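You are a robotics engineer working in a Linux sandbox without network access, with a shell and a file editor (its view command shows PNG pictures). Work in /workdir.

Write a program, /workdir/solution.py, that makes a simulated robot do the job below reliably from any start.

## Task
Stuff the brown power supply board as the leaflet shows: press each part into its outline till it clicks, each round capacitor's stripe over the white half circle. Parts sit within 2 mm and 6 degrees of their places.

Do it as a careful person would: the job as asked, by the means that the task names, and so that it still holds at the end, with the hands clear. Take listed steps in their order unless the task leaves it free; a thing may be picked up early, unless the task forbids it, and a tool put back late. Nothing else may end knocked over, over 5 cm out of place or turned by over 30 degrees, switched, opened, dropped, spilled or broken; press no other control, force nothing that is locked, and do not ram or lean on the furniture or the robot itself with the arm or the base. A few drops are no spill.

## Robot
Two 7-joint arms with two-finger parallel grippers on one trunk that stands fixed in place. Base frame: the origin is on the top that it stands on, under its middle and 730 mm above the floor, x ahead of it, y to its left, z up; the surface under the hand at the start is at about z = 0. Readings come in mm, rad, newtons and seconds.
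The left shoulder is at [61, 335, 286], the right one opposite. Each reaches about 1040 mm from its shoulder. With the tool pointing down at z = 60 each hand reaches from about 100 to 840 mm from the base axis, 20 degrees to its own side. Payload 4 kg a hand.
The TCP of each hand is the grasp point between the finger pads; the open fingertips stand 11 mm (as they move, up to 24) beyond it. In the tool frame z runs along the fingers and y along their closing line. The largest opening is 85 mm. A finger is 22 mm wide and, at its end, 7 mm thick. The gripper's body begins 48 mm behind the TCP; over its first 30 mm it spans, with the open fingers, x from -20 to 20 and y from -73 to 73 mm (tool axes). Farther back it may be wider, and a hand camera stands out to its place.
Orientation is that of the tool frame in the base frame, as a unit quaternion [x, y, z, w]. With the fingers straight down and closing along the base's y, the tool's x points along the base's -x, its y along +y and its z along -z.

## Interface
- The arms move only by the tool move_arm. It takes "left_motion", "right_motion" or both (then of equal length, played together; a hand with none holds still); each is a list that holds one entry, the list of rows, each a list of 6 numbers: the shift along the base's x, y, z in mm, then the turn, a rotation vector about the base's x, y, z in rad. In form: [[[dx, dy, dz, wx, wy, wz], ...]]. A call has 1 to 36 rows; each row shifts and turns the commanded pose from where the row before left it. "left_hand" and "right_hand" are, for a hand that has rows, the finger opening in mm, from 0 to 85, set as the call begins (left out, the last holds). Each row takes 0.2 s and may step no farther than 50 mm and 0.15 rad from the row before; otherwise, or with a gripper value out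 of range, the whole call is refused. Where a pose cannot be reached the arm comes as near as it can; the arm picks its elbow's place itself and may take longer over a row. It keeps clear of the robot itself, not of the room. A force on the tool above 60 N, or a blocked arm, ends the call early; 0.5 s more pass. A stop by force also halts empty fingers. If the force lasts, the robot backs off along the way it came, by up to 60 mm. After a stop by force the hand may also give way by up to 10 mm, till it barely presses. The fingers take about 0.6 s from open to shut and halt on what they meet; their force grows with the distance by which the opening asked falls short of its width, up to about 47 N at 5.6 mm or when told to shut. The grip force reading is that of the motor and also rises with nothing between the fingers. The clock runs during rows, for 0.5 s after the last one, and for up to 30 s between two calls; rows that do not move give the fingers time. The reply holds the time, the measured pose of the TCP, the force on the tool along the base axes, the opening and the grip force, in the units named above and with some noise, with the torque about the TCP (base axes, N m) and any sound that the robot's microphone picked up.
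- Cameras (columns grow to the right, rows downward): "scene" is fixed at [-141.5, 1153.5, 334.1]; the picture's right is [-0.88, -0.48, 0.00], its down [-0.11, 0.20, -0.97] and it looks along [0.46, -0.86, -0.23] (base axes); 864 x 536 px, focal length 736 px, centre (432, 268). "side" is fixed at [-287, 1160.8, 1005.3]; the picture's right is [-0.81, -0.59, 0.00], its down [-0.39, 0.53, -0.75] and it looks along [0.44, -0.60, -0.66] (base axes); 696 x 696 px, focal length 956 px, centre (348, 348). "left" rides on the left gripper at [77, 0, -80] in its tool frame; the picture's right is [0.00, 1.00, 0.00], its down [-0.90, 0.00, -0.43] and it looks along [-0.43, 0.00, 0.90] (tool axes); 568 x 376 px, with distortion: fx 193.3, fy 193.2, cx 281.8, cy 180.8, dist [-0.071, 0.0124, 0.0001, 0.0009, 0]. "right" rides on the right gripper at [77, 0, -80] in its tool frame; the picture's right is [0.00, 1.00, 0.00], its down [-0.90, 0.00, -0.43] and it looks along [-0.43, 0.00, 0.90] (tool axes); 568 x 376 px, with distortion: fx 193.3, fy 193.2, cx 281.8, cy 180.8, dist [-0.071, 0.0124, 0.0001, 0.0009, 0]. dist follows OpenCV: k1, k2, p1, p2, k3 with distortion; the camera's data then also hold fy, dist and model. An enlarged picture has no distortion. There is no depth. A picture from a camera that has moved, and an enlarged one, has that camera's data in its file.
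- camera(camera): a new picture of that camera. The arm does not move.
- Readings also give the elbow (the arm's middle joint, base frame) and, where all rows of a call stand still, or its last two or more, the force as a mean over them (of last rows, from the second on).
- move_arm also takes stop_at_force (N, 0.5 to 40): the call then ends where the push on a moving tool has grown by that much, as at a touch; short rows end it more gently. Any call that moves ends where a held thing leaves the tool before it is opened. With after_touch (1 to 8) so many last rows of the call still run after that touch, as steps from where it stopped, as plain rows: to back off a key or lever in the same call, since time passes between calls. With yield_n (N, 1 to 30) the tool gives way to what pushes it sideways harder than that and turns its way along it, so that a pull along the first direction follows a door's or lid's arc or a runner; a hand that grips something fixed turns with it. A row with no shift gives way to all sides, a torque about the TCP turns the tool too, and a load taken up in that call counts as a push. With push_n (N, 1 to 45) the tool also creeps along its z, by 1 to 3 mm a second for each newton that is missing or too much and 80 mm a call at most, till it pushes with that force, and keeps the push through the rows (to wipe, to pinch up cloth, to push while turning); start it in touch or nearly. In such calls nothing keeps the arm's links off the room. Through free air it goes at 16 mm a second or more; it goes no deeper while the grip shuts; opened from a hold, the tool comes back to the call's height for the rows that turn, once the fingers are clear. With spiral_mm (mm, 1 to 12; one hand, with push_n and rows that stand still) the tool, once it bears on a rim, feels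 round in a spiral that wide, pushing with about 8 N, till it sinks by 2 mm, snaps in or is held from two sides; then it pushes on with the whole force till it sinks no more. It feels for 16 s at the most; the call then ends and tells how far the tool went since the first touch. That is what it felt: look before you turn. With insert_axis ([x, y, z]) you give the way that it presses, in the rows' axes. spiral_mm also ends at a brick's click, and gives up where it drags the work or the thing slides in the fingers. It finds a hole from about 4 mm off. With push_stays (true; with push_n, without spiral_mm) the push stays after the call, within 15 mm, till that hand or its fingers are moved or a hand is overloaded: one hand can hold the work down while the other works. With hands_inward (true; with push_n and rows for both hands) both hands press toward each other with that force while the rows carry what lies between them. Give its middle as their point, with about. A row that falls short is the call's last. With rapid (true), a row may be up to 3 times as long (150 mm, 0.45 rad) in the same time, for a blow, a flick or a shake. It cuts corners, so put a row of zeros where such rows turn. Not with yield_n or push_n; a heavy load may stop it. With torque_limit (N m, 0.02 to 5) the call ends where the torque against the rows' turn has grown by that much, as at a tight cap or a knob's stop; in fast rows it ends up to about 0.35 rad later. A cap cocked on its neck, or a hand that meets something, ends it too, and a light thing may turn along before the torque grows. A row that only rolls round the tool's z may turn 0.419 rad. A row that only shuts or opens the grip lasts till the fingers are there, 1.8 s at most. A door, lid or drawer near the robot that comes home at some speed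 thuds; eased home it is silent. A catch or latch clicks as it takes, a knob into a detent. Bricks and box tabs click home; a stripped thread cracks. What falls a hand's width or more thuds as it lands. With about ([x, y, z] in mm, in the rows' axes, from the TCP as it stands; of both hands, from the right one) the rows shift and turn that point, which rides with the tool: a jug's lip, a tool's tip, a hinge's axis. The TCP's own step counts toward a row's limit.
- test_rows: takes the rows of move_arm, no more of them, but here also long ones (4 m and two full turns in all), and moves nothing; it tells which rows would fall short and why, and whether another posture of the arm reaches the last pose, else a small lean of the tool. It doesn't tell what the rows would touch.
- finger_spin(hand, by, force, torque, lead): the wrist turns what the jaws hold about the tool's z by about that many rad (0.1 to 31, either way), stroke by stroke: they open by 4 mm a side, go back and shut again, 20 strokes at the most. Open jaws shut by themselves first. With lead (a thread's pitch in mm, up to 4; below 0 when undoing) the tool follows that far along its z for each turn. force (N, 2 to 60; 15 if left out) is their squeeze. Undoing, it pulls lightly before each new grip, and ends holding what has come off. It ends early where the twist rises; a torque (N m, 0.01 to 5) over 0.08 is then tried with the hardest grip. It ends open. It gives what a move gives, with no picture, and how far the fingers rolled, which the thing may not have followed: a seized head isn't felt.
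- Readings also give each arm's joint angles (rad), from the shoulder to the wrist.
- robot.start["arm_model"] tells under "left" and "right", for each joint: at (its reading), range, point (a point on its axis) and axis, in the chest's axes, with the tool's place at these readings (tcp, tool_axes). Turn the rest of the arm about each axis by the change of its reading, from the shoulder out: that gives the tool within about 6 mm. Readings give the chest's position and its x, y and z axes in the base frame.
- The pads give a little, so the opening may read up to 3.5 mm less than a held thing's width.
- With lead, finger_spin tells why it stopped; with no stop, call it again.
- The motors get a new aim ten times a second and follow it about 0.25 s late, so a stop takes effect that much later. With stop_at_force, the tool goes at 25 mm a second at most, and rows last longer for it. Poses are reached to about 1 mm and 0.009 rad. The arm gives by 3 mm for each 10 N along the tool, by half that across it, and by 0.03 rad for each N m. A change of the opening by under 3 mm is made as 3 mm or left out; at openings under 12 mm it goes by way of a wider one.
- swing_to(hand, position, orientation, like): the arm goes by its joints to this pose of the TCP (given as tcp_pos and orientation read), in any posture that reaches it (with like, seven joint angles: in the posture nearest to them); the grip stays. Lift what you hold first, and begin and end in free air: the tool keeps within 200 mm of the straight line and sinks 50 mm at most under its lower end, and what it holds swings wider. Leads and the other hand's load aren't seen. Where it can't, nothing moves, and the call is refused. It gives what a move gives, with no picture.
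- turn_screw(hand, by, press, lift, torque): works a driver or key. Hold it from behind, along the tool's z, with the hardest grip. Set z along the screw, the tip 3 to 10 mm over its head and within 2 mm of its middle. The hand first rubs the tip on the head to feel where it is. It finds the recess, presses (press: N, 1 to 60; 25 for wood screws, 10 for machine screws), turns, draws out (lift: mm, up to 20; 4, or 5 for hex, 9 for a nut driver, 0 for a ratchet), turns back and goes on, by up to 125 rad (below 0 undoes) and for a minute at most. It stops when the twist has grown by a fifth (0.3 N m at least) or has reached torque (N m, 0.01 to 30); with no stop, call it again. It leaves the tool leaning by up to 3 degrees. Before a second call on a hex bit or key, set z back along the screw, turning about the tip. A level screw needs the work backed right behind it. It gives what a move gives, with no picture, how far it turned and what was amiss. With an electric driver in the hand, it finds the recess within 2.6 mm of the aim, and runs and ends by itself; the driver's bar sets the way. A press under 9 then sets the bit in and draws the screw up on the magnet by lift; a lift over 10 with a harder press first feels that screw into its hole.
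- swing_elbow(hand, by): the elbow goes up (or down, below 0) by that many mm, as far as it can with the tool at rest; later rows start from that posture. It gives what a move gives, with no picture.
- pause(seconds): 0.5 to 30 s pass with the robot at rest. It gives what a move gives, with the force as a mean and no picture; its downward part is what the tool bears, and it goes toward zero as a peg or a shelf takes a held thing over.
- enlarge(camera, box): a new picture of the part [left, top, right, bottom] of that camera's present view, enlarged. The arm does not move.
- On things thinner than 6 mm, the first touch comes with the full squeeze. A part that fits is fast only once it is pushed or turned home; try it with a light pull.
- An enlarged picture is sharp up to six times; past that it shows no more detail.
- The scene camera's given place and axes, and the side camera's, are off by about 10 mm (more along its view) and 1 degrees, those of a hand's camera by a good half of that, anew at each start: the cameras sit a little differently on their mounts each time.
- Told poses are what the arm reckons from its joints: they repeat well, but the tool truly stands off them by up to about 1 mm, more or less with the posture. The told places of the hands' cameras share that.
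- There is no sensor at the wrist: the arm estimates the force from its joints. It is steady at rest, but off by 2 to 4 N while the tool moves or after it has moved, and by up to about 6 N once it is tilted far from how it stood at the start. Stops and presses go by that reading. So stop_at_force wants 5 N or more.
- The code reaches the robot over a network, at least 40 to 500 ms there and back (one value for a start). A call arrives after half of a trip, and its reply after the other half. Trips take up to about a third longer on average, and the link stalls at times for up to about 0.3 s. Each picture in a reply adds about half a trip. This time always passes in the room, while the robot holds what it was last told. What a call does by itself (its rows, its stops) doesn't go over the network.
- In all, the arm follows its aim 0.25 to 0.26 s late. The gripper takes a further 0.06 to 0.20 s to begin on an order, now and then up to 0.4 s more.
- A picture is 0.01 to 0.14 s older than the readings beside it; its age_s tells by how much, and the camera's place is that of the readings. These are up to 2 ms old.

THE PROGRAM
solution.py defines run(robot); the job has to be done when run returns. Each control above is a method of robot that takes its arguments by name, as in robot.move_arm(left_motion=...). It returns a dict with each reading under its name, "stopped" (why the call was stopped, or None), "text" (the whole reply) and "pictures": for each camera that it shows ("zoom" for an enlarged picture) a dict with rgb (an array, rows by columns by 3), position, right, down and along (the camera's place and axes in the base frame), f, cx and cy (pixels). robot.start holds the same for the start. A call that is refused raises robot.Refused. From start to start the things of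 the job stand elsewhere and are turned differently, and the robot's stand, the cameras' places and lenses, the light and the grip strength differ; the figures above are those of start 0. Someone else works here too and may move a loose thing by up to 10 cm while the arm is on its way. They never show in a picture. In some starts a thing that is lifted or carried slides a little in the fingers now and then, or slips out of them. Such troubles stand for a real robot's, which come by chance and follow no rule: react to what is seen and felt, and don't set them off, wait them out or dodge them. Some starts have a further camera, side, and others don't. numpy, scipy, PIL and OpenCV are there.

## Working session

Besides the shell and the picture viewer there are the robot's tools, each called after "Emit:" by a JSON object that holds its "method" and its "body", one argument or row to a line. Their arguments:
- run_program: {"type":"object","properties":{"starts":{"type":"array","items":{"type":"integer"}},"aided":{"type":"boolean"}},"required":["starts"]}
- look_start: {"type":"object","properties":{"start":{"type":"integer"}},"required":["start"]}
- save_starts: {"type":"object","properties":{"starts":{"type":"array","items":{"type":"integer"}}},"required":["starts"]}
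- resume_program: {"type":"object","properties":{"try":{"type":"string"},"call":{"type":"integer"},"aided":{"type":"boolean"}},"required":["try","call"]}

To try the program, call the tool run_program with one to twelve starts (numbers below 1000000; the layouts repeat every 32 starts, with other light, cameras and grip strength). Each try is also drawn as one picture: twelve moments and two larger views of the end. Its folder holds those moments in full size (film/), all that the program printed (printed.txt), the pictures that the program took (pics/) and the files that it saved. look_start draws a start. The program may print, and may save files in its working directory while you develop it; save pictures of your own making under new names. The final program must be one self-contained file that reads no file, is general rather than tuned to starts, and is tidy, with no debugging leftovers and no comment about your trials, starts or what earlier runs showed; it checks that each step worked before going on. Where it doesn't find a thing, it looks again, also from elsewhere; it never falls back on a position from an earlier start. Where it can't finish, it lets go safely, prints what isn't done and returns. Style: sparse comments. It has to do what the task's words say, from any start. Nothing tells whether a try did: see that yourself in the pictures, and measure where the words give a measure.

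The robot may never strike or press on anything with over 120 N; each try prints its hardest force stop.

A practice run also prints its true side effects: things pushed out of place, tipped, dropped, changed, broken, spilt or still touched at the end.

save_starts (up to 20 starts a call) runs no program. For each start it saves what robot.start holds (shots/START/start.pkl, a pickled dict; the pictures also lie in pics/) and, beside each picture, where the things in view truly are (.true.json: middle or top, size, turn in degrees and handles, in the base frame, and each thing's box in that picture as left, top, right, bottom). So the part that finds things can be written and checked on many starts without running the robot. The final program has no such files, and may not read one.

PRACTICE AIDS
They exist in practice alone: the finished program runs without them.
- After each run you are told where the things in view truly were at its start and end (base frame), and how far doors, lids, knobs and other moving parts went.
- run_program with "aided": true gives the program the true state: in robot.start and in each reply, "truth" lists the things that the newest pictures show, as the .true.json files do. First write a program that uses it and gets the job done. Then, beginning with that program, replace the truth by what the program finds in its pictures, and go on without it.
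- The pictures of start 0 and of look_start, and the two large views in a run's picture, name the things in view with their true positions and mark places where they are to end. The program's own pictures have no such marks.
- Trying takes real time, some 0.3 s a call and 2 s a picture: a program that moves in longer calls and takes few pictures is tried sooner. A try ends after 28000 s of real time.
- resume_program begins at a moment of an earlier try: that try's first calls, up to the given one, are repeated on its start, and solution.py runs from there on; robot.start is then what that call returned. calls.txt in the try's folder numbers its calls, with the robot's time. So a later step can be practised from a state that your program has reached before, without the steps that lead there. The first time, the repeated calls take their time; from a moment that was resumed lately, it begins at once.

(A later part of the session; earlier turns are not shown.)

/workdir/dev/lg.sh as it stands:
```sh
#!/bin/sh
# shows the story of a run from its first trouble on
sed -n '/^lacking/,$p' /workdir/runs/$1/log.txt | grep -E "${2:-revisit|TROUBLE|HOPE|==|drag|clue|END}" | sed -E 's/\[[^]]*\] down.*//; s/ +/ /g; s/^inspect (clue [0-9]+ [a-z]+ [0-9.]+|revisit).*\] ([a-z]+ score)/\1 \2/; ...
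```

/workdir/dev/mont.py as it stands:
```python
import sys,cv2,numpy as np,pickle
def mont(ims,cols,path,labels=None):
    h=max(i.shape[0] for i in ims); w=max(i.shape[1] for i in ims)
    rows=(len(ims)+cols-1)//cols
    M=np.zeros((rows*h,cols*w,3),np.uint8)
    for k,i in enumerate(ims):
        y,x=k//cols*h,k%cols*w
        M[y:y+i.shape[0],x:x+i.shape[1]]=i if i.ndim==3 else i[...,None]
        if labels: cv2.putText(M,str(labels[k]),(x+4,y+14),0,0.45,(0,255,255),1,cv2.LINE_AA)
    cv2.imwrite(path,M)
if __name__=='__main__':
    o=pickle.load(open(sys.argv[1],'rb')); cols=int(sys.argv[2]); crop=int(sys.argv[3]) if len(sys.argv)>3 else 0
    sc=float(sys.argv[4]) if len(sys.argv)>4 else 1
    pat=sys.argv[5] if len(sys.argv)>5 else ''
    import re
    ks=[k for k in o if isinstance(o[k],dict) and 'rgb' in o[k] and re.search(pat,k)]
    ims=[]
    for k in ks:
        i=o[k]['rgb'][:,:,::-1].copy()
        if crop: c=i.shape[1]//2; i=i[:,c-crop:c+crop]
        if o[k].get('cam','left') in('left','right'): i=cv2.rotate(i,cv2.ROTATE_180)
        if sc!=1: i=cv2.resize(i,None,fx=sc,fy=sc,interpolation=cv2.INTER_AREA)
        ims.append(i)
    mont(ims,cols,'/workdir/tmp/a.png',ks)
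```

Emit:
{"method": "run_program", "body": {
  "starts": [36,38,41,46,39,42,43,44,45,47]
}}

```text
start 36: the program ran to its end; ended at 2889 s after 1463 calls; force stops 0; side effects: none; picture: runs/034_start36/film.png
truly, at the start (base frame, mm): short white header middle [284.0, 40.0, 5.0], turned 125.0 degrees; long cream header middle [150.0, 242.0, 5.0], turned -135.0 degrees; blue relay middle [372.0, 579.0, 8.0], turned 7.0 degrees; yellow block capacitor middle [267.0, -22.0, 6.0], turned -41.0 degrees; yellow block capacitor middle [387.0, 172.0, 7.0], turned -91.0 degrees; red dipped capacitor middle [285.0, 628.0, 6.0], turned 107.0 degrees; red dipped capacitor middle [415.0, 642.0, 6.0], turned -171.0 degrees; black round capacitor middle [121.0, -120.0, 6.0], turned -141.0 degrees; black round capacitor middle [335.0, 111.0, 6.0], turned -35.0 degrees; green round capacitor middle [457.0, 554.0, 8.0], turned -134.0 degrees; green round capacitor middle [98.0, 205.0, 8.0], turned -82.0 degrees; green round capacitor middle [401.0, -213.0, 8.0], turned -89.0 degrees; copper line choke middle [315.0, 403.0, 14.0], turned 0.0 degrees; copper line choke middle [420.0, 239.0, 9.0], turned -6.0 degrees; small teal transformer middle [115.0, -44.0, 10.0], turned -83.0 degrees; large yellow transformer middle [595.0, -117.0, 17.0], turned -160.0 degrees
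truly, at the end (base frame, mm): short white header middle [329.0, 368.0, 34.0], turned -91.0 degrees; long cream header middle [211.0, 163.0, 34.0], turned 90.0 degrees; blue relay middle [277.0, 364.0, 36.0], turned -89.0 degrees; yellow block capacitor middle [329.0, 332.0, 38.0], turned 90.0 degrees; yellow block capacitor middle [277.0, 326.0, 38.0], turned 90.0 degrees; red dipped capacitor middle [219.0, 362.0, 37.0], turned -90.0 degrees; red dipped capacitor middle [219.0, 278.0, 37.0], turned 90.0 degrees; black round capacitor middle [253.0, 192.0, 38.0], turned -90.0 degrees; black round capacitor middle [215.0, 205.0, 38.0], turned -90.0 degrees; green round capacitor middle [253.0, 157.0, 41.0], turned -90.0 degrees; green round capacitor middle [289.0, 192.0, 41.0], turned -90.0 degrees; green round capacitor middle [289.0, 157.0, 41.0], turned -90.0 degrees; copper line choke middle [277.0, 286.0, 40.0], turned 91.0 degrees; copper line choke middle [327.0, 291.0, 40.0], turned 90.0 degrees; small teal transformer middle [219.0, 240.0, 38.0], turned -90.0 degrees; large yellow transformer middle [274.0, 237.0, 43.0], turned -90.0 degrees
All parts are seated.

start 38: the program ran to its end; ended at 2836 s after 1380 calls; force stops 0; side effects: none; picture: runs/034_start38/film.png
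truly, at the start (base frame, mm): short white header middle [482.0, -28.0, 5.0], turned -101.0 degrees; long cream header middle [185.0, 310.0, 5.0], turned -89.0 degrees; blue relay middle [450.0, 517.0, 8.0], turned 148.0 degrees; yellow block capacitor middle [221.0, 20.0, 6.0], turned 153.0 degrees; yellow block capacitor middle [385.0, 438.0, 23.0], turned 71.0 degrees; red dipped capacitor middle [472.0, 184.0, 6.0], turned 156.0 degrees; red dipped capacitor middle [286.0, 57.0, 6.0], turned 163.0 degrees; black round capacitor middle [141.0, 36.0, 6.0], turned -161.0 degrees; black round capacitor middle [114.0, -86.0, 6.0], turned 159.0 degrees; green round capacitor middle [195.0, 104.0, 8.0], turned 122.0 degrees; green round capacitor middle [154.0, 366.0, 8.0], turned -99.0 degrees; green round capacitor middle [509.0, -246.0, 8.0], turned -69.0 degrees; copper line choke middle [436.0, 266.0, 9.0], turned -145.0 degrees; copper line choke middle [531.0, 455.0, 9.0], turned -113.0 degrees; small teal transformer middle [477.0, -78.0, 10.0], turned 59.0 degrees; large yellow transformer middle [152.0, -239.0, 17.0], turned -10.0 degrees
truly, at the end (base frame, mm): short white header middle [379.0, 318.0, 34.0], turned 90.0 degrees; long cream header middle [261.0, 113.0, 34.0], turned 90.0 degrees; blue relay middle [327.0, 314.0, 36.0], turned -90.0 degrees; yellow block capacitor middle [327.0, 276.0, 38.0], turned 90.0 degrees; yellow block capacitor middle [379.0, 282.0, 38.0], turned -90.0 degrees; red dipped capacitor middle [269.0, 228.0, 37.0], turned 90.0 degrees; red dipped capacitor middle [269.0, 312.0, 37.0], turned 90.0 degrees; black round capacitor middle [265.0, 155.0, 38.0], turned -91.0 degrees; black round capacitor middle [303.0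, 142.0, 38.0], turned -90.0 degrees; green round capacitor middle [339.0, 142.0, 41.0], turned -91.0 degrees; green round capacitor middle [303.0, 107.0, 41.0], turned -90.0 degrees; green round capacitor middle [339.0, 107.0, 41.0], turned -92.0 degrees; copper line choke middle [377.0, 241.0, 40.0], turned 89.0 degrees; copper line choke middle [327.0, 236.0, 40.0], turned 90.0 degrees; small teal transformer middle [269.0, 190.0, 38.0], turned -90.0 degrees; large yellow transformer middle [324.0, 187.0, 43.0], turned -89.0 degrees
All parts are seated.

start 41: the program ran to its end; ended at 2730 s after 1344 calls; force stops 0; side effects: none; picture: runs/034_start41/film.png
truly, at the start (base frame, mm): short white header middle [210.0, -190.0, 5.0], turned -116.0 degrees; long cream header middle [174.0, 439.0, 5.0], turned 103.0 degrees; blue relay middle [362.0, 625.0, 8.0], turned -28.0 degrees; yellow block capacitor middle [177.0, 221.0, 6.0], turned 20.0 degrees; yellow block capacitor middle [153.0, 334.0, 6.0], turned -103.0 degrees; red dipped capacitor middle [469.0, 319.0, 6.0], turned -151.0 degrees; red dipped capacitor middle [76.0, 554.0, 6.0], turned 96.0 degrees; black round capacitor middle [402.0, 160.0, 6.0], turned -34.0 degrees; black round capacitor middle [313.0, 55.0, 6.0], turned -87.0 degrees; green round capacitor middle [472.0, 664.0, 8.0], turned -4.0 degrees; green round capacitor middle [442.0, 651.0, 8.0], turned -88.0 degrees; green round capacitor middle [303.0, 170.0, 8.0], turned -178.0 degrees; copper line choke middle [464.0, 620.0, 13.0], turned 57.0 degrees; copper line choke middle [559.0, 551.0, 9.0], turned 50.0 degrees; small teal transformer middle [525.0, -147.0, 10.0], turned 7.0 degrees; large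 yellow transformer middle [407.0, 72.0, 17.0], turned 70.0 degrees
truly, at the end (base frame, mm): short white header middle [379.0, 418.0, 34.0], turned -91.0 degrees; long cream header middle [261.0, 213.0, 34.0], turned 91.0 degrees; blue relay middle [327.0, 414.0, 36.0], turned -90.0 degrees; yellow block capacitor middle [379.0, 382.0, 38.0], turned -90.0 degrees; yellow block capacitor middle [327.0, 376.0, 38.0], turned -90.0 degrees; red dipped capacitor middle [269.0, 412.0, 37.0], turned 90.0 degrees; red dipped capacitor middle [269.0, 328.0, 37.0], turned 89.0 degrees; black round capacitor middle [303.0, 242.0, 38.0], turned -90.0 degrees; black round capacitor middle [265.0, 255.0, 38.0], turned -90.0 degrees; green round capacitor middle [339.0, 242.0, 41.0], turned -89.0 degrees; green round capacitor middle [339.0, 207.0, 41.0], turned -90.0 degrees; green round capacitor middle [303.0, 207.0, 41.0], turned -90.0 degrees; copper line choke middle [377.0, 341.0, 40.0], turned 90.0 degrees; copper line choke middle [327.0, 336.0, 40.0], turned -90.0 degrees; small teal transformer middle [269.0, 290.0, 38.0], turned -90.0 degrees; large yellow transformer middle [324.0, 287.0, 43.0], turned -90.0 degrees
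All parts are seated.

start 46: the program ran to its end; ended at 3746 s after 1838 calls; force stops 0; side effects: none; picture: runs/034_start46/film.png
truly, at the start (base frame, mm): short white header middle [73.0, 24.0, 5.0], turned -31.0 degrees; long cream header middle [401.0, 762.0, 6.0], turned 179.0 degrees; blue relay middle [168.0, 461.0, 8.0], turned -82.0 degrees; yellow block capacitor middle [126.0, 235.0, 6.0], turned -146.0 degrees; yellow block capacitor middle [89.0, 563.0, 6.0], turned -106.0 degrees; red dipped capacitor middle [416.0, 564.0, 6.0], turned 97.0 degrees; red dipped capacitor middle [497.0, 747.0, 6.0], turned -34.0 degrees; black round capacitor middle [347.0, 195.0, 6.0], turned 69.0 degrees; black round capacitor middle [477.0, 159.0, 6.0], turned 126.0 degrees; green round capacitor middle [320.0, 794.0, 8.0], turned 115.0 degrees; green round capacitor middle [509.0, 698.0, 8.0], turned -147.0 degrees; green round capacitor middle [196.0, 270.0, 8.0], turned -90.0 degrees; copper line choke middle [405.0, 519.0, 9.0], turned 152.0 degrees; copper line choke middle [276.0, 777.0, 9.0], turned -95.0 degrees; small teal transformer middle [156.0, 153.0, 10.0], turned -115.0 degrees; large yellow transformer middle [415.0, 255.0, 17.0], turned -149.0 degrees
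truly, at the end (base frame, mm): short white header middle [329.0, 568.0, 34.0], turned -90.0 degrees; long cream header middle [211.0, 363.0, 34.0], turned -91.0 degrees; blue relay middle [277.0, 564.0, 36.0], turned -90.0 degrees; yellow block capacitor middle [329.0, 532.0, 38.0], turned -89.0 degrees; yellow block capacitor middle [277.0, 526.0, 38.0], turned 89.0 degrees; red dipped capacitor middle [219.0, 478.0, 37.0], turned 90.0 degrees; red dipped capacitor middle [219.0, 562.0, 37.0], turned -90.0 degrees; black round capacitor middle [253.0, 392.0, 38.0], turned -90.0 degrees; black round capacitor middle [215.0, 405.0, 38.0], turned -90.0 degrees; green round capacitor middle [289.0, 392.0, 41.0], turned -90.0 degrees; green round capacitor middle [289.0, 357.0, 41.0], turned -89.0 degrees; green round capacitor middle [253.0, 357.0, 41.0], turned -91.0 degrees; copper line choke middle [327.0, 491.0, 40.0], turned -90.0 degrees; copper line choke middle [277.0, 486.0, 40.0], turned -91.0 degrees; small teal transformer middle [219.0, 440.0, 38.0], turned -90.0 degrees; large yellow transformer middle [274.0, 437.0, 43.0], turned -90.0 degrees
All parts are seated.

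start 39: the program ran to its end; ended at 3945 s after 2087 calls; force stops 0; side effects: none; picture: runs/034_start39/film.png
truly, at the start (base frame, mm): short white header middle [83.0, -3.0, 5.0], turned 93.0 degrees; long cream header middle [123.0, 645.0, 5.0], turned -170.0 degrees; blue relay middle [451.0, 550.0, 10.0], turned -85.0 degrees; yellow block capacitor middle [342.0, 242.0, 6.0], turned -8.0 degrees; yellow block capacitor middle [94.0, 591.0, 6.0], turned 31.0 degrees; red dipped capacitor middle [412.0, 752.0, 6.0], turned -47.0 degrees; red dipped capacitor middle [489.0, 509.0, 6.0], turned 55.0 degrees; black round capacitor middle [489.0, 177.0, 6.0], turned 44.0 degrees; black round capacitor middle [198.0, 239.0, 6.0], turned 72.0 degrees; green round capacitor middle [504.0, 753.0, 8.0], turned -75.0 degrees; green round capacitor middle [145.0, 582.0, 8.0], turned 23.0 degrees; green round capacitor middle [426.0, 201.0, 8.0], turned 138.0 degrees; copper line choke middle [346.0, 749.0, 9.0], turned -14.0 degrees; copper line choke middle [185.0, 476.0, 9.0], turned 120.0 degrees; small teal transformer middle [340.0, 129.0, 10.0], turned 106.0 degrees; large yellow transformer middle [167.0, 300.0, 17.0], turned 113.0 degrees
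truly, at the end (base frame, mm): short white header middle [379.0, 518.0, 34.0], turned -90.0 degrees; long cream header middle [261.0, 313.0, 34.0], turned 90.0 degrees; blue relay middle [327.0, 514.0, 36.0], turned -90.0 degrees; yellow block capacitor middle [379.0, 482.0, 38.0], turned 90.0 degrees; yellow block capacitor middle [327.0, 476.0, 38.0], turned -90.0 degrees; red dipped capacitor middle [269.0, 428.0, 37.0], turned -90.0 degrees; red dipped capacitor middle [269.0, 512.0, 37.0], turned -90.0 degrees; black round capacitor middle [265.0, 355.0, 38.0], turned -90.0 degrees; black round capacitor middle [303.0, 342.0, 38.0], turned -91.0 degrees; green round capacitor middle [303.0, 307.0, 41.0], turned -90.0 degrees; green round capacitor middle [339.0, 342.0, 41.0], turned -89.0 degrees; green round capacitor middle [339.0, 307.0, 41.0], turned -90.0 degrees; copper line choke middle [377.0, 441.0, 40.0], turned 90.0 degrees; copper line choke middle [327.0, 436.0, 40.0], turned -90.0 degrees; small teal transformer middle [269.0, 390.0, 38.0], turned -91.0 degrees; large yellow transformer middle [324.0, 387.0, 43.0], turned -90.0 degrees
Stopped: a big brown round capacitor was not found.
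Not seated: big brown round capacitor, finned heat sink, finned heat sink

start 42: the program ran to its end; ended at 3787 s after 1627 calls; force stops 0; side effects: none; picture: runs/034_start42/film.png
truly, at the start (base frame, mm): short white header middle [179.0, -170.0, 5.0], turned -42.0 degrees; long cream header middle [363.0, 585.0, 5.0], turned 137.0 degrees; blue relay middle [432.0, 553.0, 8.0], turned 7.0 degrees; yellow block capacitor middle [664.0, -218.0, 6.0], turned -97.0 degrees; yellow block capacitor middle [246.0, 561.0, 6.0], turned -161.0 degrees; red dipped capacitor middle [341.0, 515.0, 10.0], turned 171.0 degrees; red dipped capacitor middle [564.0, 412.0, 6.0], turned 13.0 degrees; black round capacitor middle [406.0, -40.0, 6.0], turned 72.0 degrees; black round capacitor middle [365.0, 63.0, 6.0], turned -178.0 degrees; green round capacitor middle [423.0, 258.0, 8.0], turned -1.0 degrees; green round capacitor middle [207.0, 362.0, 8.0], turned 95.0 degrees; green round capacitor middle [417.0, -267.0, 8.0], turned -66.0 degrees; copper line choke middle [177.0, 435.0, 9.0], turned 86.0 degrees; copper line choke middle [191.0, 285.0, 9.0], turned 158.0 degrees; small teal transformer middle [502.0, -121.0, 12.0], turned -90.0 degrees; large yellow transformer middle [460.0, 37.0, 17.0], turned -67.0 degrees
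truly, at the end (base frame, mm): short white header middle [379.0, 318.0, 34.0], turned -90.0 degrees; long cream header middle [261.0, 113.0, 34.0], turned -90.0 degrees; blue relay middle [327.0, 314.0, 36.0], turned -90.0 degrees; yellow block capacitor middle [327.0, 276.0, 38.0], turned 89.0 degrees; yellow block capacitor middle [379.0, 282.0, 38.0], turned -90.0 degrees; red dipped capacitor middle [269.0, 228.0, 37.0], turned 90.0 degrees; red dipped capacitor middle [269.0, 312.0, 37.0], turned -90.0 degrees; black round capacitor middle [303.0, 142.0, 38.0], turned -90.0 degrees; black round capacitor middle [265.0, 155.0, 38.0], turned -91.0 degrees; green round capacitor middle [303.0, 107.0, 41.0], turned -90.0 degrees; green round capacitor middle [339.0, 107.0, 41.0], turned -90.0 degrees; green round capacitor middle [339.0, 142.0, 41.0], turned -90.0 degrees; copper line choke middle [327.0, 236.0, 40.0], turned 90.0 degrees; copper line choke middle [377.0, 241.0, 40.0], turned 90.0 degrees; small teal transformer middle [269.0, 190.0, 38.0], turned -90.0 degrees; large yellow transformer middle [324.0, 187.0, 43.0], turned -90.0 degrees
All parts are seated.

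start 43: the program ran to its end; ended at 2906 s after 1420 calls; force stops 0; side effects: none; picture: runs/034_start43/film.png
truly, at the start (base frame, mm): short white header middle [601.0, 75.0, 5.0], turned -148.0 degrees; long cream header middle [629.0, 604.0, 5.0], turned 71.0 degrees; blue relay middle [203.0, 612.0, 8.0], turned 19.0 degrees; yellow block capacitor middle [446.0, 221.0, 6.0], turned 85.0 degrees; yellow block capacitor middle [211.0, 417.0, 6.0], turned 28.0 degrees; red dipped capacitor middle [395.0, 766.0, 6.0], turned 130.0 degrees; red dipped capacitor middle [582.0, 644.0, 6.0], turned -36.0 degrees; black round capacitor middle [259.0, 271.0, 6.0], turned 6.0 degrees; black round capacitor middle [278.0, 229.0, 6.0], turned -120.0 degrees; green round capacitor middle [587.0, 612.0, 8.0], turned 178.0 degrees; green round capacitor middle [291.0, 757.0, 8.0], turned 27.0 degrees; green round capacitor middle [329.0, 125.0, 8.0], turned -108.0 degrees; copper line choke middle [163.0, 724.0, 9.0], turned -83.0 degrees; copper line choke middle [449.0, 474.0, 9.0], turned -140.0 degrees; small teal transformer middle [433.0, 120.0, 10.0], turned 37.0 degrees; large yellow transformer middle [421.0, -96.0, 17.0], turned -113.0 degrees
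truly, at the end (base frame, mm): short white header middle [379.0, 518.0, 34.0], turned -91.0 degrees; long cream header middle [261.0, 313.0, 34.0], turned 89.0 degrees; blue relay middle [327.0, 514.0, 36.0], turned -90.0 degrees; yellow block capacitor middle [379.0, 482.0, 38.0], turned -90.0 degrees; yellow block capacitor middle [327.0, 476.0, 38.0], turned -90.0 degrees; red dipped capacitor middle [269.0, 512.0, 37.0], turned -90.0 degrees; red dipped capacitor middle [269.0, 428.0, 37.0], turned 90.0 degrees; black round capacitor middle [265.0, 355.0, 38.0], turned -89.0 degrees; black round capacitor middle [303.0, 342.0, 38.0], turned -90.0 degrees; green round capacitor middle [303.0, 307.0, 41.0], turned -90.0 degrees; green round capacitor middle [339.0, 342.0, 41.0], turned -89.0 degrees; green round capacitor middle [339.0, 307.0, 41.0], turned -90.0 degrees; copper line choke middle [377.0, 441.0, 40.0], turned 90.0 degrees; copper line choke middle [327.0, 436.0, 40.0], turned 90.0 degrees; small teal transformer middle [269.0, 390.0, 38.0], turned -90.0 degrees; large yellow transformer middle [324.0, 387.0, 43.0], turned -90.0 degrees
All parts are seated.

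start 44: the program ran to its end; ended at 3658 s after 1573 calls; force stops 0; side effects: none; picture: runs/034_start44/film.png
truly, at the start (base frame, mm): short white header middle [408.0, 13.0, 5.0], turned 3.0 degrees; long cream header middle [100.0, 579.0, 5.0], turned -127.0 degrees; blue relay middle [152.0, 511.0, 8.0], turned -49.0 degrees; yellow block capacitor middle [508.0, -78.0, 6.0], turned 90.0 degrees; yellow block capacitor middle [299.0, 630.0, 6.0], turned -165.0 degrees; red dipped capacitor middle [404.0, 216.0, 6.0], turned 22.0 degrees; red dipped capacitor middle [426.0, 307.0, 6.0], turned 14.0 degrees; black round capacitor middle [126.0, -92.0, 6.0], turned -6.0 degrees; black round capacitor middle [191.0, -229.0, 6.0], turned -11.0 degrees; green round capacitor middle [164.0, 232.0, 8.0], turned -106.0 degrees; green round capacitor middle [358.0, 589.0, 8.0], turned 2.0 degrees; green round capacitor middle [252.0, -23.0, 8.0], turned 152.0 degrees; copper line choke middle [194.0, 618.0, 9.0], turned -177.0 degrees; copper line choke middle [395.0, 395.0, 9.0], turned -174.0 degrees; small teal transformer middle [383.0, 144.0, 11.0], turned 15.0 degrees; large yellow transformer middle [297.0, 72.0, 17.0], turned 42.0 degrees
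truly, at the end (base frame, mm): short white header middle [329.0, 368.0, 34.0], turned -90.0 degrees; long cream header middle [211.0, 163.0, 34.0], turned 90.0 degrees; blue relay middle [277.0, 364.0, 36.0], turned -90.0 degrees; yellow block capacitor middle [329.0, 332.0, 38.0], turned -89.0 degrees; yellow block capacitor middle [277.0, 326.0, 38.0], turned 90.0 degrees; red dipped capacitor middle [219.0, 278.0, 37.0], turned 90.0 degrees; red dipped capacitor middle [219.0, 362.0, 37.0], turned -89.0 degrees; black round capacitor middle [215.0, 205.0, 38.0], turned -90.0 degrees; black round capacitor middle [253.0, 192.0, 38.0], turned -90.0 degrees; green round capacitor middle [289.0, 157.0, 41.0], turned -89.0 degrees; green round capacitor middle [289.0, 192.0, 41.0], turned -89.0 degrees; green round capacitor middle [253.0, 157.0, 41.0], turned -92.0 degrees; copper line choke middle [327.0, 291.0, 40.0], turned 90.0 degrees; copper line choke middle [277.0, 286.0, 40.0], turned -90.0 degrees; small teal transformer middle [219.0, 240.0, 38.0], turned -90.0 degrees; large yellow transformer middle [274.0, 237.0, 43.0], turned -90.0 degrees
All parts are seated.

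start 45: the program ran to its end; ended at 2931 s after 1558 calls; force stops 0; side effects: none; picture: runs/034_start45/film.png
truly, at the start (base frame, mm): short white header middle [51.0, 204.0, 5.0], turned 80.0 degrees; long cream header middle [60.0, 567.0, 5.0], turned -92.0 degrees; blue relay middle [501.0, 478.0, 8.0], turned 44.0 degrees; yellow block capacitor middle [367.0, -241.0, 6.0], turned 113.0 degrees; yellow block capacitor middle [502.0, 560.0, 6.0], turned -132.0 degrees; red dipped capacitor middle [436.0, 269.0, 6.0], turned -36.0 degrees; red dipped capacitor middle [-22.0, 417.0, 6.0], turned 164.0 degrees; black round capacitor middle [112.0, -83.0, 6.0], turned -51.0 degrees; black round capacitor middle [109.0, 56.0, 6.0], turned 14.0 degrees; green round capacitor middle [136.0, 165.0, 8.0], turned -83.0 degrees; green round capacitor middle [407.0, 393.0, 8.0], turned 84.0 degrees; green round capacitor middle [409.0, 11.0, 8.0], turned -57.0 degrees; copper line choke middle [153.0, 380.0, 9.0], turned 111.0 degrees; copper line choke middle [454.0, 433.0, 13.0], turned -14.0 degrees; small teal transformer middle [215.0, 88.0, 10.0], turned -115.0 degrees; large yellow transformer middle [373.0, 69.0, 17.0], turned 69.0 degrees
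truly, at the end (base frame, mm): short white header middle [329.0, 368.0, 34.0], turned -90.0 degrees; long cream header middle [211.0, 163.0, 34.0], turned 91.0 degrees; blue relay middle [277.0, 364.0, 36.0], turned -90.0 degrees; yellow block capacitor middle [329.0, 332.0, 38.0], turned 90.0 degrees; yellow block capacitor middle [277.0, 326.0, 38.0], turned 90.0 degrees; red dipped capacitor middle [219.0, 362.0, 37.0], turned -90.0 degrees; red dipped capacitor middle [219.0, 278.0, 37.0], turned 90.0 degrees; black round capacitor middle [253.0, 192.0, 38.0], turned -90.0 degrees; black round capacitor middle [215.0, 205.0, 38.0], turned -90.0 degrees; green round capacitor middle [289.0, 157.0, 41.0], turned -92.0 degrees; green round capacitor middle [253.0, 157.0, 41.0], turned -91.0 degrees; green round capacitor middle [289.0, 192.0, 41.0], turned -90.0 degrees; copper line choke middle [277.0, 286.0, 40.0], turned 90.0 degrees; copper line choke middle [327.0, 291.0, 40.0], turned 91.0 degrees; small teal transformer middle [219.0, 240.0, 38.0], turned -89.0 degrees; large yellow transformer middle [274.0, 237.0, 43.0], turned -90.0 degrees
All parts are seated.

start 47: the program ran to its end; ended at 2851 s after 1342 calls; force stops 0; side effects: none; picture: runs/034_start47/film.png
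truly, at the start (base frame, mm): short white header middle [473.0, 60.0, 5.0], turned -10.0 degrees; long cream header middle [427.0, 615.0, 5.0], turned 66.0 degrees; blue relay middle [349.0, 569.0, 8.0], turned 129.0 degrees; yellow block capacitor middle [596.0, -88.0, 6.0], turned 156.0 degrees; yellow block capacitor middle [155.0, 255.0, 6.0], turned -110.0 degrees; red dipped capacitor middle [474.0, 396.0, 6.0], turned -93.0 degrees; red dipped capacitor middle [569.0, 520.0, 6.0], turned 75.0 degrees; black round capacitor middle [68.0, 139.0, 6.0], turned -114.0 degrees; black round capacitor middle [659.0, -10.0, 6.0], turned -35.0 degrees; green round capacitor middle [189.0, 423.0, 8.0], turned -132.0 degrees; green round capacitor middle [438.0, 590.0, 8.0], turned -88.0 degrees; green round capacitor middle [227.0, -11.0, 8.0], turned 10.0 degrees; copper line choke middle [316.0, 618.0, 9.0], turned -52.0 degrees; copper line choke middle [431.0, 203.0, 9.0], turned 160.0 degrees; small teal transformer middle [257.0, -219.0, 10.0], turned -176.0 degrees; large yellow transformer middle [400.0, 107.0, 17.0], turned -21.0 degrees
truly, at the end (base frame, mm): short white header middle [379.0, 368.0, 34.0], turned -90.0 degrees; long cream header middle [261.0, 163.0, 34.0], turned 90.0 degrees; blue relay middle [327.0, 364.0, 36.0], turned -90.0 degrees; yellow block capacitor middle [327.0, 326.0, 38.0], turned 90.0 degrees; yellow block capacitor middle [379.0, 332.0, 38.0], turned 90.0 degrees; red dipped capacitor middle [269.0, 278.0, 37.0], turned 89.0 degrees; red dipped capacitor middle [269.0, 362.0, 37.0], turned 90.0 degrees; black round capacitor middle [303.0, 192.0, 38.0], turned -90.0 degrees; black round capacitor middle [265.0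, 205.0, 38.0], turned -91.0 degrees; green round capacitor middle [339.0, 157.0, 41.0], turned -90.0 degrees; green round capacitor middle [303.0, 157.0, 41.0], turned -89.0 degrees; green round capacitor middle [339.0, 192.0, 41.0], turned -89.0 degrees; copper line choke middle [377.0, 291.0, 40.0], turned 90.0 degrees; copper line choke middle [327.0, 286.0, 40.0], turned 90.0 degrees; small teal transformer middle [269.0, 240.0, 38.0], turned -90.0 degrees; large yellow transformer middle [324.0, 237.0, 43.0], turned -90.0 degrees
All parts are seated.
```

```bash
cd /workdir; dev/lg.sh 034_start39 "revisit|TROUBLE|HOPE|==|drag|clue|END|SNAG|slide|pull" | tail -80; ls runs/034_start39 | head -20
```

```text
== ('relay', -104, 6) 504 relay [450.41 547.66 9.56] left move cost 4.0 w 15.8 gap 4.5 
revisit relay score 0.94 lead 0.14 3 [401.03 50.1 22.53] [-1. -0.01 -0.01] 560
== ('relay', -104, 6) 560 relay [401.03 50.1 22.53] right give cost 1.4 w 15.8 gap 4.5 
== ('long', 97, -60) 650 long [122.85 646.19 5.1 ] left give cost 1.9 w 30.0 gap 4.5 
== ('short', -108, 58) 750 short [84.25 -2.14 5.27] right move cost 5.0 w 14.0 gap 4.5 
revisit short score 1.12 lead 0.27 3 [260.7 170.42 5.17] [ 0.02 -1. -0. ] 805
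== ('short', -108, 58) 807 short [260.7 170.42 5.17] right give cost 2.3 w 14.0 gap 4.5 
== ('red', -102, -52) 888 red [490.96 507.28 5.91] left move cost 4.2 w 22.8 gap 4.5 
revisit red score 1.08 lead 0.24 3 [380.46 30.36 18.8 ] [-0.01 1. -0. ] 938
== ('red', -102, -52) 940 red [380.46 30.36 18.8 ] right give cost 2.0 w 22.8 gap 4.5 
== ('red', -18, -52) 1028 red [410.14 749.59 5.83] left give cost 2.5 w 22.8 gap 4.5 
TROUBLE 1106 the right arm was SLIP
clue 1 red 2.92 red score 1.03 lead 0.27 3 [365.11 259.93 5.86] [-0.01 1. -0.02] 1138
== ('red', -18, -52) 1138 red [365.11 259.93 5.86] right move cost 4.8 w 22.8 gap 4.5 
revisit red score 1.02 lead 0.21 3 [259.55 169.58 5.79] [-0. 1. -0.01] 1189
== ('red', -18, -52) 1190 red [259.55 169.58 5.79] right give cost 1.9 w 22.8 gap 4.5 
== ('yellow', -72, 58) 1269 yellow [340.94 239.99 6.17] right give cost 1.2 w 26.0 gap 4.5 
revisit yellow score 1.05 lead 0.12 3 [337.67 230.76 6.25] [ 0. 1. -0.02] 1300
TROUBLE 1300 a part does not lie as it did
== ('yellow', -72, 58) 1302 yellow [337.67 230.76 6.25] right give cost 1.2 w 26.0 gap 4.5 
TROUBLE 1384 the left arm was SLIP
clue 1 yellow 2.46 yellow score 0.99 lead 0.04 4 [227.1 252.45 10.21] [-0.01 0.02 -1. ] 1415
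== ('yellow', -72, 58) 1415 yellow [227.1 252.45 10.21] right give cost 1.1 w 12.0 gap 4.5 
== ('yellow', -66, 6) 1541 yellow [ 95.59 588.82 6.47] left move cost 4.3 w 26.0 gap 4.5 
revisit yellow score 0.98 lead 0.10 3 [341. 210.05 6.4 ] [-0.01 1. -0.03] 1598
== ('yellow', -66, 6) 1600 yellow [341. 210.05 6.4 ] right give cost 1.2 w 26.0 gap 4.5 
== ('green', 68, 18) 1690 green [503.38 754.41 8.03] left give cost 1.7 w 16.0 gap 4.5 
TROUBLE 1721 the left arm was SLIP
clue 1 green 2.61 green score 0.98 lead 0.45 3 [470.57 233.82 8.04] [ 0.66 -0.75 0. ] 1748
== ('green', 68, 18) 1748 green [142.93 580.36 8.01] left give cost 1.8 w 16.0 gap 4.5 
== ('green', 103, 18) 1857 green [426.78 199.67 8.05] right give cost 1.4 w 16.1 gap 4.5 
== ('green', 103, -18) 1978 green [470.57 233.82 8.04] left give cost 1.6 w 15.9 gap 4.5 
== ('black', 68, -18) 2068 black [486.25 175.22 6.28] left give cost 2.2 w 12.6 gap 4.5 
TROUBLE 2145 the right arm was SLIP
clue 1 dark 1.61 black score 1.03 lead 0.33 3 [355.88 204.64 6.32] [-1. 0.08 -0.01] 2170
== ('black', 68, -18) 2170 black [196.37 236.8 6.41] right give cost 2.4 w 12.6 gap 4.5 
== ('black', 55, -56) 2263 black [355.88 204.64 6.32] left give cost 2.2 w 12.5 gap 4.5 
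== ('choke', -31, 56) 2358 choke [346.07 746.29 9.05] left give cost 4.1 w 22.0 gap 4.5 
== ('choke', -26, 6) 2478 choke [186.13 476.87 9.02] left move cost 4.4 w 25.0 gap 4.5 
revisit choke score 1.09 lead 0.71 3 [441.2 170.22 9.02] [-0. -1. -0.04] 2534
== ('choke', -26, 6) 2536 choke [441.2 170.22 9.02] right give cost 1.6 w 25.0 gap 4.5 
== ('large', 23, 3) 2632 large [166.2 299.53 20.85] left give cost 3.9 w 28.0 gap 4.5 
== ('teal', 20, -52) 2762 teal [341.65 129.26 9.51] left give cost 3.0 w 18.0 gap 4.5 
== ('brown', -60, -50) 2862 brown [516.12 86.68 12.5 ] right give cost 1.7 w 25.1 gap 2.5 
TROUBLE 2881 the right arm was SLIP
clue 1 brown 2.04 brown score 0.93 lead 0.10 3 [408.55 213.76 12.37] [-0.8 0.61 0. ] 2907
== ('brown', -60, -50) 2907 brown [408.55 213.76 12.37] right give cost 1.2 w 25.0 gap 4.5 
TROUBLE 2991 a part cannot be seated as it is held
revisit brown score 0.14 lead 0.00 2 [420.19 169.38 22.39] [ 0.04 -0.01 1. ] 3023
clue 1 any 1.59 short score 0.33 lead 0.08 3 [416.74 173.81 22.8 ] [0.07 1. 0.04] 3050
clue 1 brown 1.59 brown score -0.14 lead -0.14 2 [419.85 161.91 35.39] [ 0.13 -0.36 0.93] 3086
clue 2 dark 1.21 brown score 0.08 lead 0.04 2 [420.71 168.87 19.21] [ 0.01 -0.01 1. ] 3103
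clue 3 dark 1.17 black score -0.08 lead -0.08 2 [426.94 168.77 7.18] [-0.04 -0.99 -0.1 ] 3118
clue 4 any 1.07 short score 0.22 lead 0.00 3 [421.7 168.98 27.15] [-0.29 -0.6 0.75] 3149
clue 1 dark 1.20 brown score 0.07 lead 0.04 2 [426.08 169.38 24.26] [-0.15 0.09 0.98] 3212
clue 2 any 1.32 short score 0.29 lead 0.02 2 [439.05 167.32 15.98] [-0.49 0.02 -0.87] 3231
clue 3 brown 0.97 brown score -0.11 lead -0.11 2 [423.74 172.67 14.96] [-0.22 -0.07 0.97] 3247
clue 4 brown 0.74 brown score 0.06 lead 0.00 2 [424.41 175.01 21.98] [-0.24 -0.16 0.96] 3260
clue 1 cream 1.84 short score 0.24 lead 0.01 3 [413.27 182.97 9.07] [ 0.05 -0. -1. ] 3360
clue 2 dark 2.15 black score 0.47 lead 0.06 3 [ 473.08 -248.44 6.55] [ 0.2 0.98 -0.03] 3402
clue 3 dark 2.12 black score 0.41 lead 0.04 3 [ 472.2 -190.48 10.96] [-0.67 0.74 0.02] 3443
clue 4 any 1.42 black score 0.44 lead 0.20 3 [ 473.64 -249.02 6.62] [-0.09 1. -0.04] 3488
clue 5 any 1.07 black score 0.40 lead 0.04 3 [ 468.52 -193.9 12.97] [0.24 0.52 0.82] 3533
clue 6 brown 0.68 brown score -0.12 lead -0.12 2 [420.41 170.88 18.25] [ 0.02 -0.08 1. ] 3559
clue 7 brown 0.46 brown score -0.20 lead -0.20 2 [417.98 172.09 14.95] [-0.22 -0.02 0.97] 3572
clue 1 dark 2.02 black score 0.31 lead 0.04 3 [ 475.63 -306.14 8.78] [ 0.17 0.03 -0.99] 3651
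clue 2 dark 1.45 black score 0.44 lead 0.04 3 [ 472.4 -190.96 10.73] [-0.8 0.6 0.01] 3689
clue 3 dark 1.42 black score 0.48 lead 0.04 3 [ 473.33 -248.54 6.38] [0.27 0.96 0.01] 3734
clue 4 any 1.13 black score 0.33 lead 0.00 3 [ 467.56 -306.33 6.38] [-0.24 0.97 -0.01] 3786
clue 1 dark 1.04 black score 0.35 lead 0.01 3 [ 465.38 -188.5 11.91] [0.19 0.98 0.04] 3870
clue 2 any 1.03 black score 0.43 lead 0.06 3 [ 472.06 -190.53 10.94] [-0.44 0.9 -0.01] 3911
clue 3 brown 0.53 brown score -0.17 lead -0.17 2 [420.08 171.35 17.53] [ 0.03 -0.11 0.99] 3939
END 16 cpu 382.832743492 time 3945.3
cal.pkl
calls.txt
film
film.png
fits.pkl
log.txt
pics
printed.txt
solution.py
trace.txt
views.pkl
```

View /workdir/runs/034_start39/film.png

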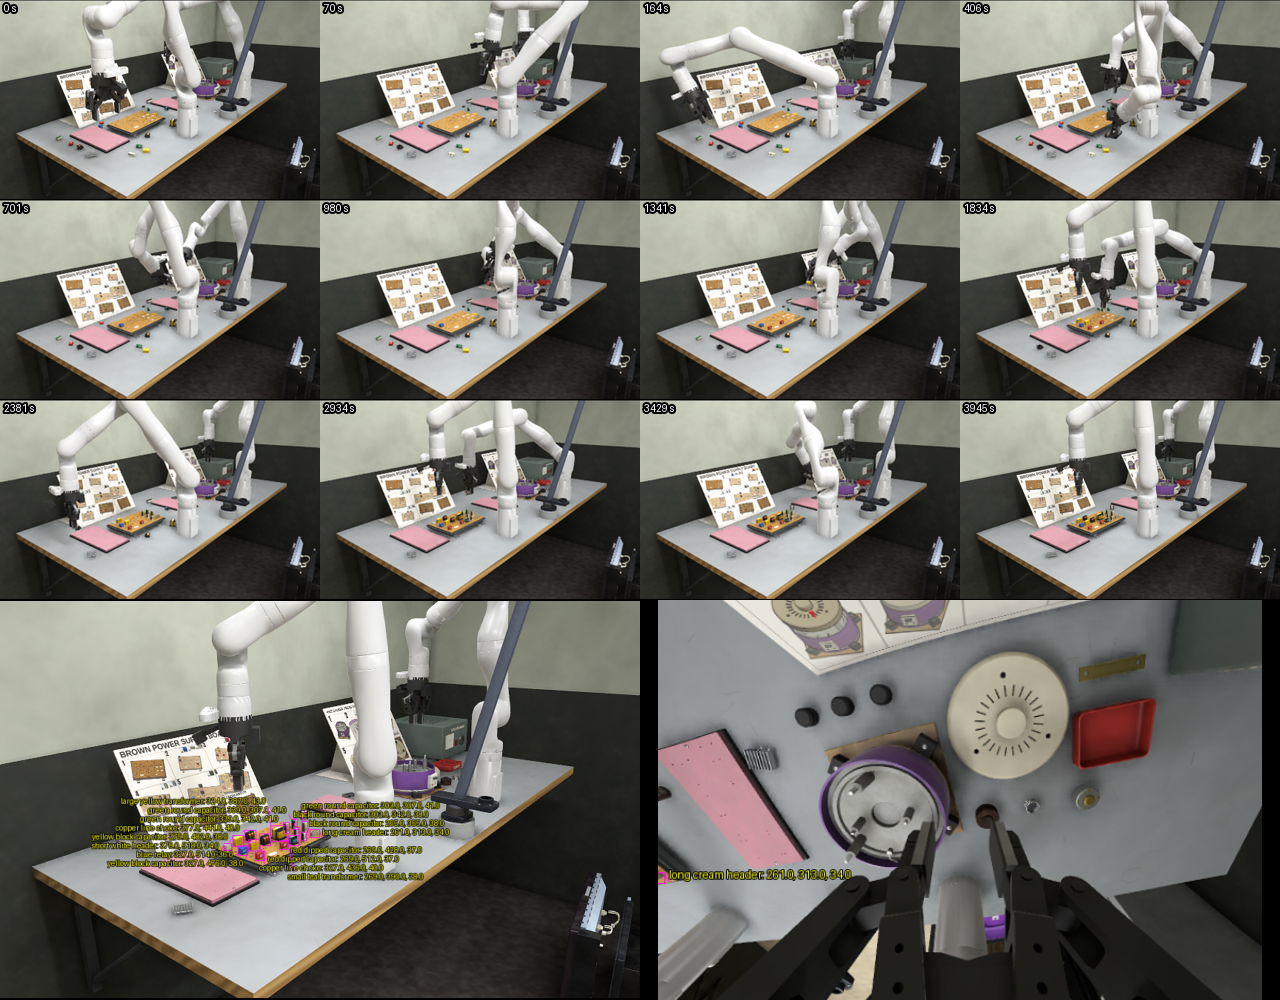

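```bash
cd /workdir && cat dev/v.py | head -80; grep -n "2991\|3023" runs/034_start39/log.txt | head; awk '/== \(.brown., -60, -50\) 2907/,/3050/' runs/034_start39/log.txt | cut -c1-260 | head -50
```

```text
import sys,os,glob,pickle,time
_src=''.join(open(f).read() for f in sorted(glob.glob('/workdir/src/[a-z]_*.py')))
open('/tmp/_all.py','w').write(_src)
exec(compile(_src,'/tmp/_all.py','exec'))
sys.path.insert(0,'/workdir/dev')
from mont import mont
np.set_printoptions(suppress=True,precision=2,linewidth=200)
def debug(*a): print(*a)
def record(*a): pass
def load(run):
    vs=[]
    with open(f'/workdir/runs/{run}/views.pkl','rb') as f:
        while True:
            try: d=pickle.load(f)
            except EOFError: break
            v=View.__new__(View); v.__dict__.update(d); vs.append(v)
            if 'raw' in d: v.solids=[Solid(*h,p,r) for h,p,r in d['raw']]
            if 'balls' in d:
                v.solids=[x.moved(v.tool) for x in hand_solids(v.opening)]+FRAME_SOLIDS
                for (P,r),h in zip(v.balls,HANDS):
                    P=P[0]; v.solids+=[Solid(r, r, (-r, norm(P[b] - P[a]) + r), aimed(P[b] - P[a], X + 0.3 * Y, P[a])) for a, b, r in [(0, 7, 52), (7, 13, 46)]+[(13,17,60)]*(h!=v.hand)]
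    return vs
def cal(run): return pickle.load(open(f'/workdir/runs/{run}/cal.pkl','rb'))
def upright(v,size=376,gamma=.7):
    d=v.pixels(v.pose[:3,3]+v.pose[:3,:3]@np.r_[(np.array([284,188])-v.centre)/v.f,1]*170+[[0,0,0],[0,0,10]]); d=d[1]-d[0]
    a=np.degrees(np.arctan2(d[0],-d[1])) if norm(d)>8 else 0
    M=cv2.getRotationMatrix2D((284,188),a,size/376); M[0,2]-=284-size/2; M[1,2]-=188-size/2
    return M
def draw(v,shape,T,size=376,gamma=.7,zoom=1,col=(0,0,255),center=None):
    P=apply(T,shape.middle) if center is None else center
    eye=v.pose[:3,3]; far=norm(P-eye); sc=size/(2*shape.reach+10)*zoom
    C=View(None,sc*far,(size/2,size/2),aimed(P-eye,-Z+0.05*v.pose[:3,1],eye))
    st=(np.arange(size)-size/2)/C.f; rays=grid(st,st,[1])[:,[1,0,2]].reshape(size,size,3)@C.pose[:3,:3].T
    im=cv2.remap(v.rgb,v.pixels(eye+rays).astype('f4'),None,cv2.INTER_CUBIC); im=np.ascontiguousarray((255*(im[...,::-1]/255)**gamma).astype('u1'))
    e=shape.aspect((eye-P)@T[:3,:3],30)[1]
    for p in C.pixels(apply(T,e[:,:3])): cv2.circle(im,(int(p[0]*16),int(p[1]*16)),12,col,-1,cv2.LINE_AA,4)
    return im
def lying(kind,c,yaw,tilt=90):
    R=turn(Z,yaw-90*kind.round)@turn(X,tilt)@(turn(Z,90) if kind.round else np.eye(4))
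    return shift(*c)@R@shift(*-(kind.middle-[0,0,2]))
def crop(v,P,reach,size=300,gamma=.7):
    eye=v.pose[:3,3]; far=norm(P-eye); sc=size/(2*reach)
    C=View(None,sc*far,(size/2,size/2),aimed(P-eye,-Z+0.05*v.pose[:3,1],eye))
    st=(np.arange(size)-size/2)/C.f; rays=grid(st,st,[1])[:,[1,0,2]].reshape(size,size,3)@C.pose[:3,:3].T
    im=cv2.remap(v.rgb,v.pixels(eye+rays).astype('f4'),None,cv2.INTER_CUBIC); return np.ascontiguousarray((255*(im[...,::-1]/255)**gamma).astype('u1'))
def mosaic(vs,plane,xs,ys,gamma=.7):
    G=apply(plane,grid(xs,ys,[0])).reshape(len(xs),len(ys),3)
    out=np.zeros(G.shape,'u1'); best=np.full(G.shape[:2],1e9)
    for v in vs:
        im,seen=v.flat(plane,xs,ys)
        eye=v.pose[:3,3]; d=norm(G[...,:2]-eye[:2],axis=2)
        s=G[::4,::4]; hid=np.zeros(s.shape[:2],bool)
        for so in [x.moved(v.tool,3) for x in hand_solids(v.opening)[:8]]+FRAME_SOLIDS: hid|=so.entry(eye,s-eye)<1
        hid=cv2.resize(hid.astype('u1'),G.shape[1::-1],interpolation=0)
        d=d+1000.*hid+(2000 if v.f<300 else 0)
        m=seen&(d<best); out[m]=im[m]; best[m]=d[m]
    return np.ascontiguousarray((255*(out[::-1,::-1,::-1]/255)**gamma).astype('u1'))
def wire(v,solids,gamma=.55,cols=[(0,0,255),(0,255,0),(255,0,0),(255,0,255),(0,200,255)],im=None):
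    if im is None: im=np.ascontiguousarray((255*(v.rgb[...,::-1]/255)**gamma).astype('u1'))
    for k,s in enumerate(solids):
        C=grid(*[(-h,h) for h in s.half])
        for i in range(8):
            for b in (1,2,4):
                if not i&b:
                    L=np.linspace(C[i],C[i|b],max(2,int(norm(C[i]-C[i|b])/(900/v.f)))); W=apply(s.pose,L); W=W[(W-v.pose[:3,3])@v.pose[:3,2]>20]
                    for p in v.pixels(W):
                        if abs(p).max()<2000: cv2.circle(im,(int(p[0]*16),int(p[1]*16)),10,cols[k%len(cols)],-1,cv2.LINE_AA,4)
    return im

import json
def truth(s):
    out={}
    for f in glob.glob(f'/workdir/shots/{s}/pics/*.true.json'):
        for t in json.load(open(f))['things']: out[(t['name'],tuple(t['centre']))]=t
    names={k.name:key for key,k in KINDS.items()}
    return [(names[t['name']],t) for t in out.values() if t['name'] in names]
def whiten(vs):
    for h in HANDS:
        mine=[v for v in vs if v.hand==h]
        px=np.vstack([cv2.blur(v.rgb,(5,5))[::8,::8] for v in mine]); hu,sa,br=hues(px,np.ones(3)); w=np.median(px[(sa<0.2)&(br>70)&(br<235)],0)
408:TROUBLE 2991 a part cannot be seated as it is held
410:inspect revisit ['brown'] [420.   169.63  24.15] brown score 0.14 lead 0.00 2 [420.19 169.38  22.39] [ 0.04 -0.01  1.  ] 3023
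== ('brown', -60, -50) 2907 brown [408.55 213.76  12.37] right give cost 1.2 w 25.0 gap 4.5 [-0.61 -0.8   0.  ] down [-0.  0. -1.]
hover score 1.20 [ 0.1  -0.27  0.03] 0.2 #1513
approach right [ 0.44 -0.21  0.04] 0.37 [-1.3 -1.2 -0.2] False
grip right 25.0 24.4 47.5 [-1.2 -1.   0.3]
measure right 1 score 1.36 lead 0.26 [-0.47  0.53  0.44] 1.7 #1523
measure right 2 score 1.44 lead 0.28 [0.26 0.36 0.2 ] 0.5 #1529
approach left [-0.51  0.3   0.01] 0.32 [ 0.2  2.8 -0.3] False
grip left 25.0 24.8 47.8 [-0.2  3.3 -0.4]
measure left 1 score 1.50 lead 0.18 [-0.51 -0.04 -0.16] 0.4 #1538
load left score 1.07 [2.2 3.4] [2.17 0.06 0.04] #1540
measure left 1 score 1.43 lead 0.37 [-0.5  -1.17 -3.01] 4.0 #1548
TROUBLE 2991 a part cannot be seated as it is held
approach left [-0.28  0.48 -5.05] 0.15 [0.4 0.4 0.4] True
inspect revisit ['brown'] [420.   169.63  24.15] brown score 0.14 lead 0.00 2 [420.19 169.38  22.39] [ 0.04 -0.01  1.  ] 3023
inspect clue 1 any 1.59 420.6 171.6 11.0 ['sink', 'short', 'black', 'long', 'brown'] [420.64 171.63  11.  ] short score 0.33 lead 0.08 3 [416.74 173.81  22.8 ] [0.07 1.   0.04] 3050
```

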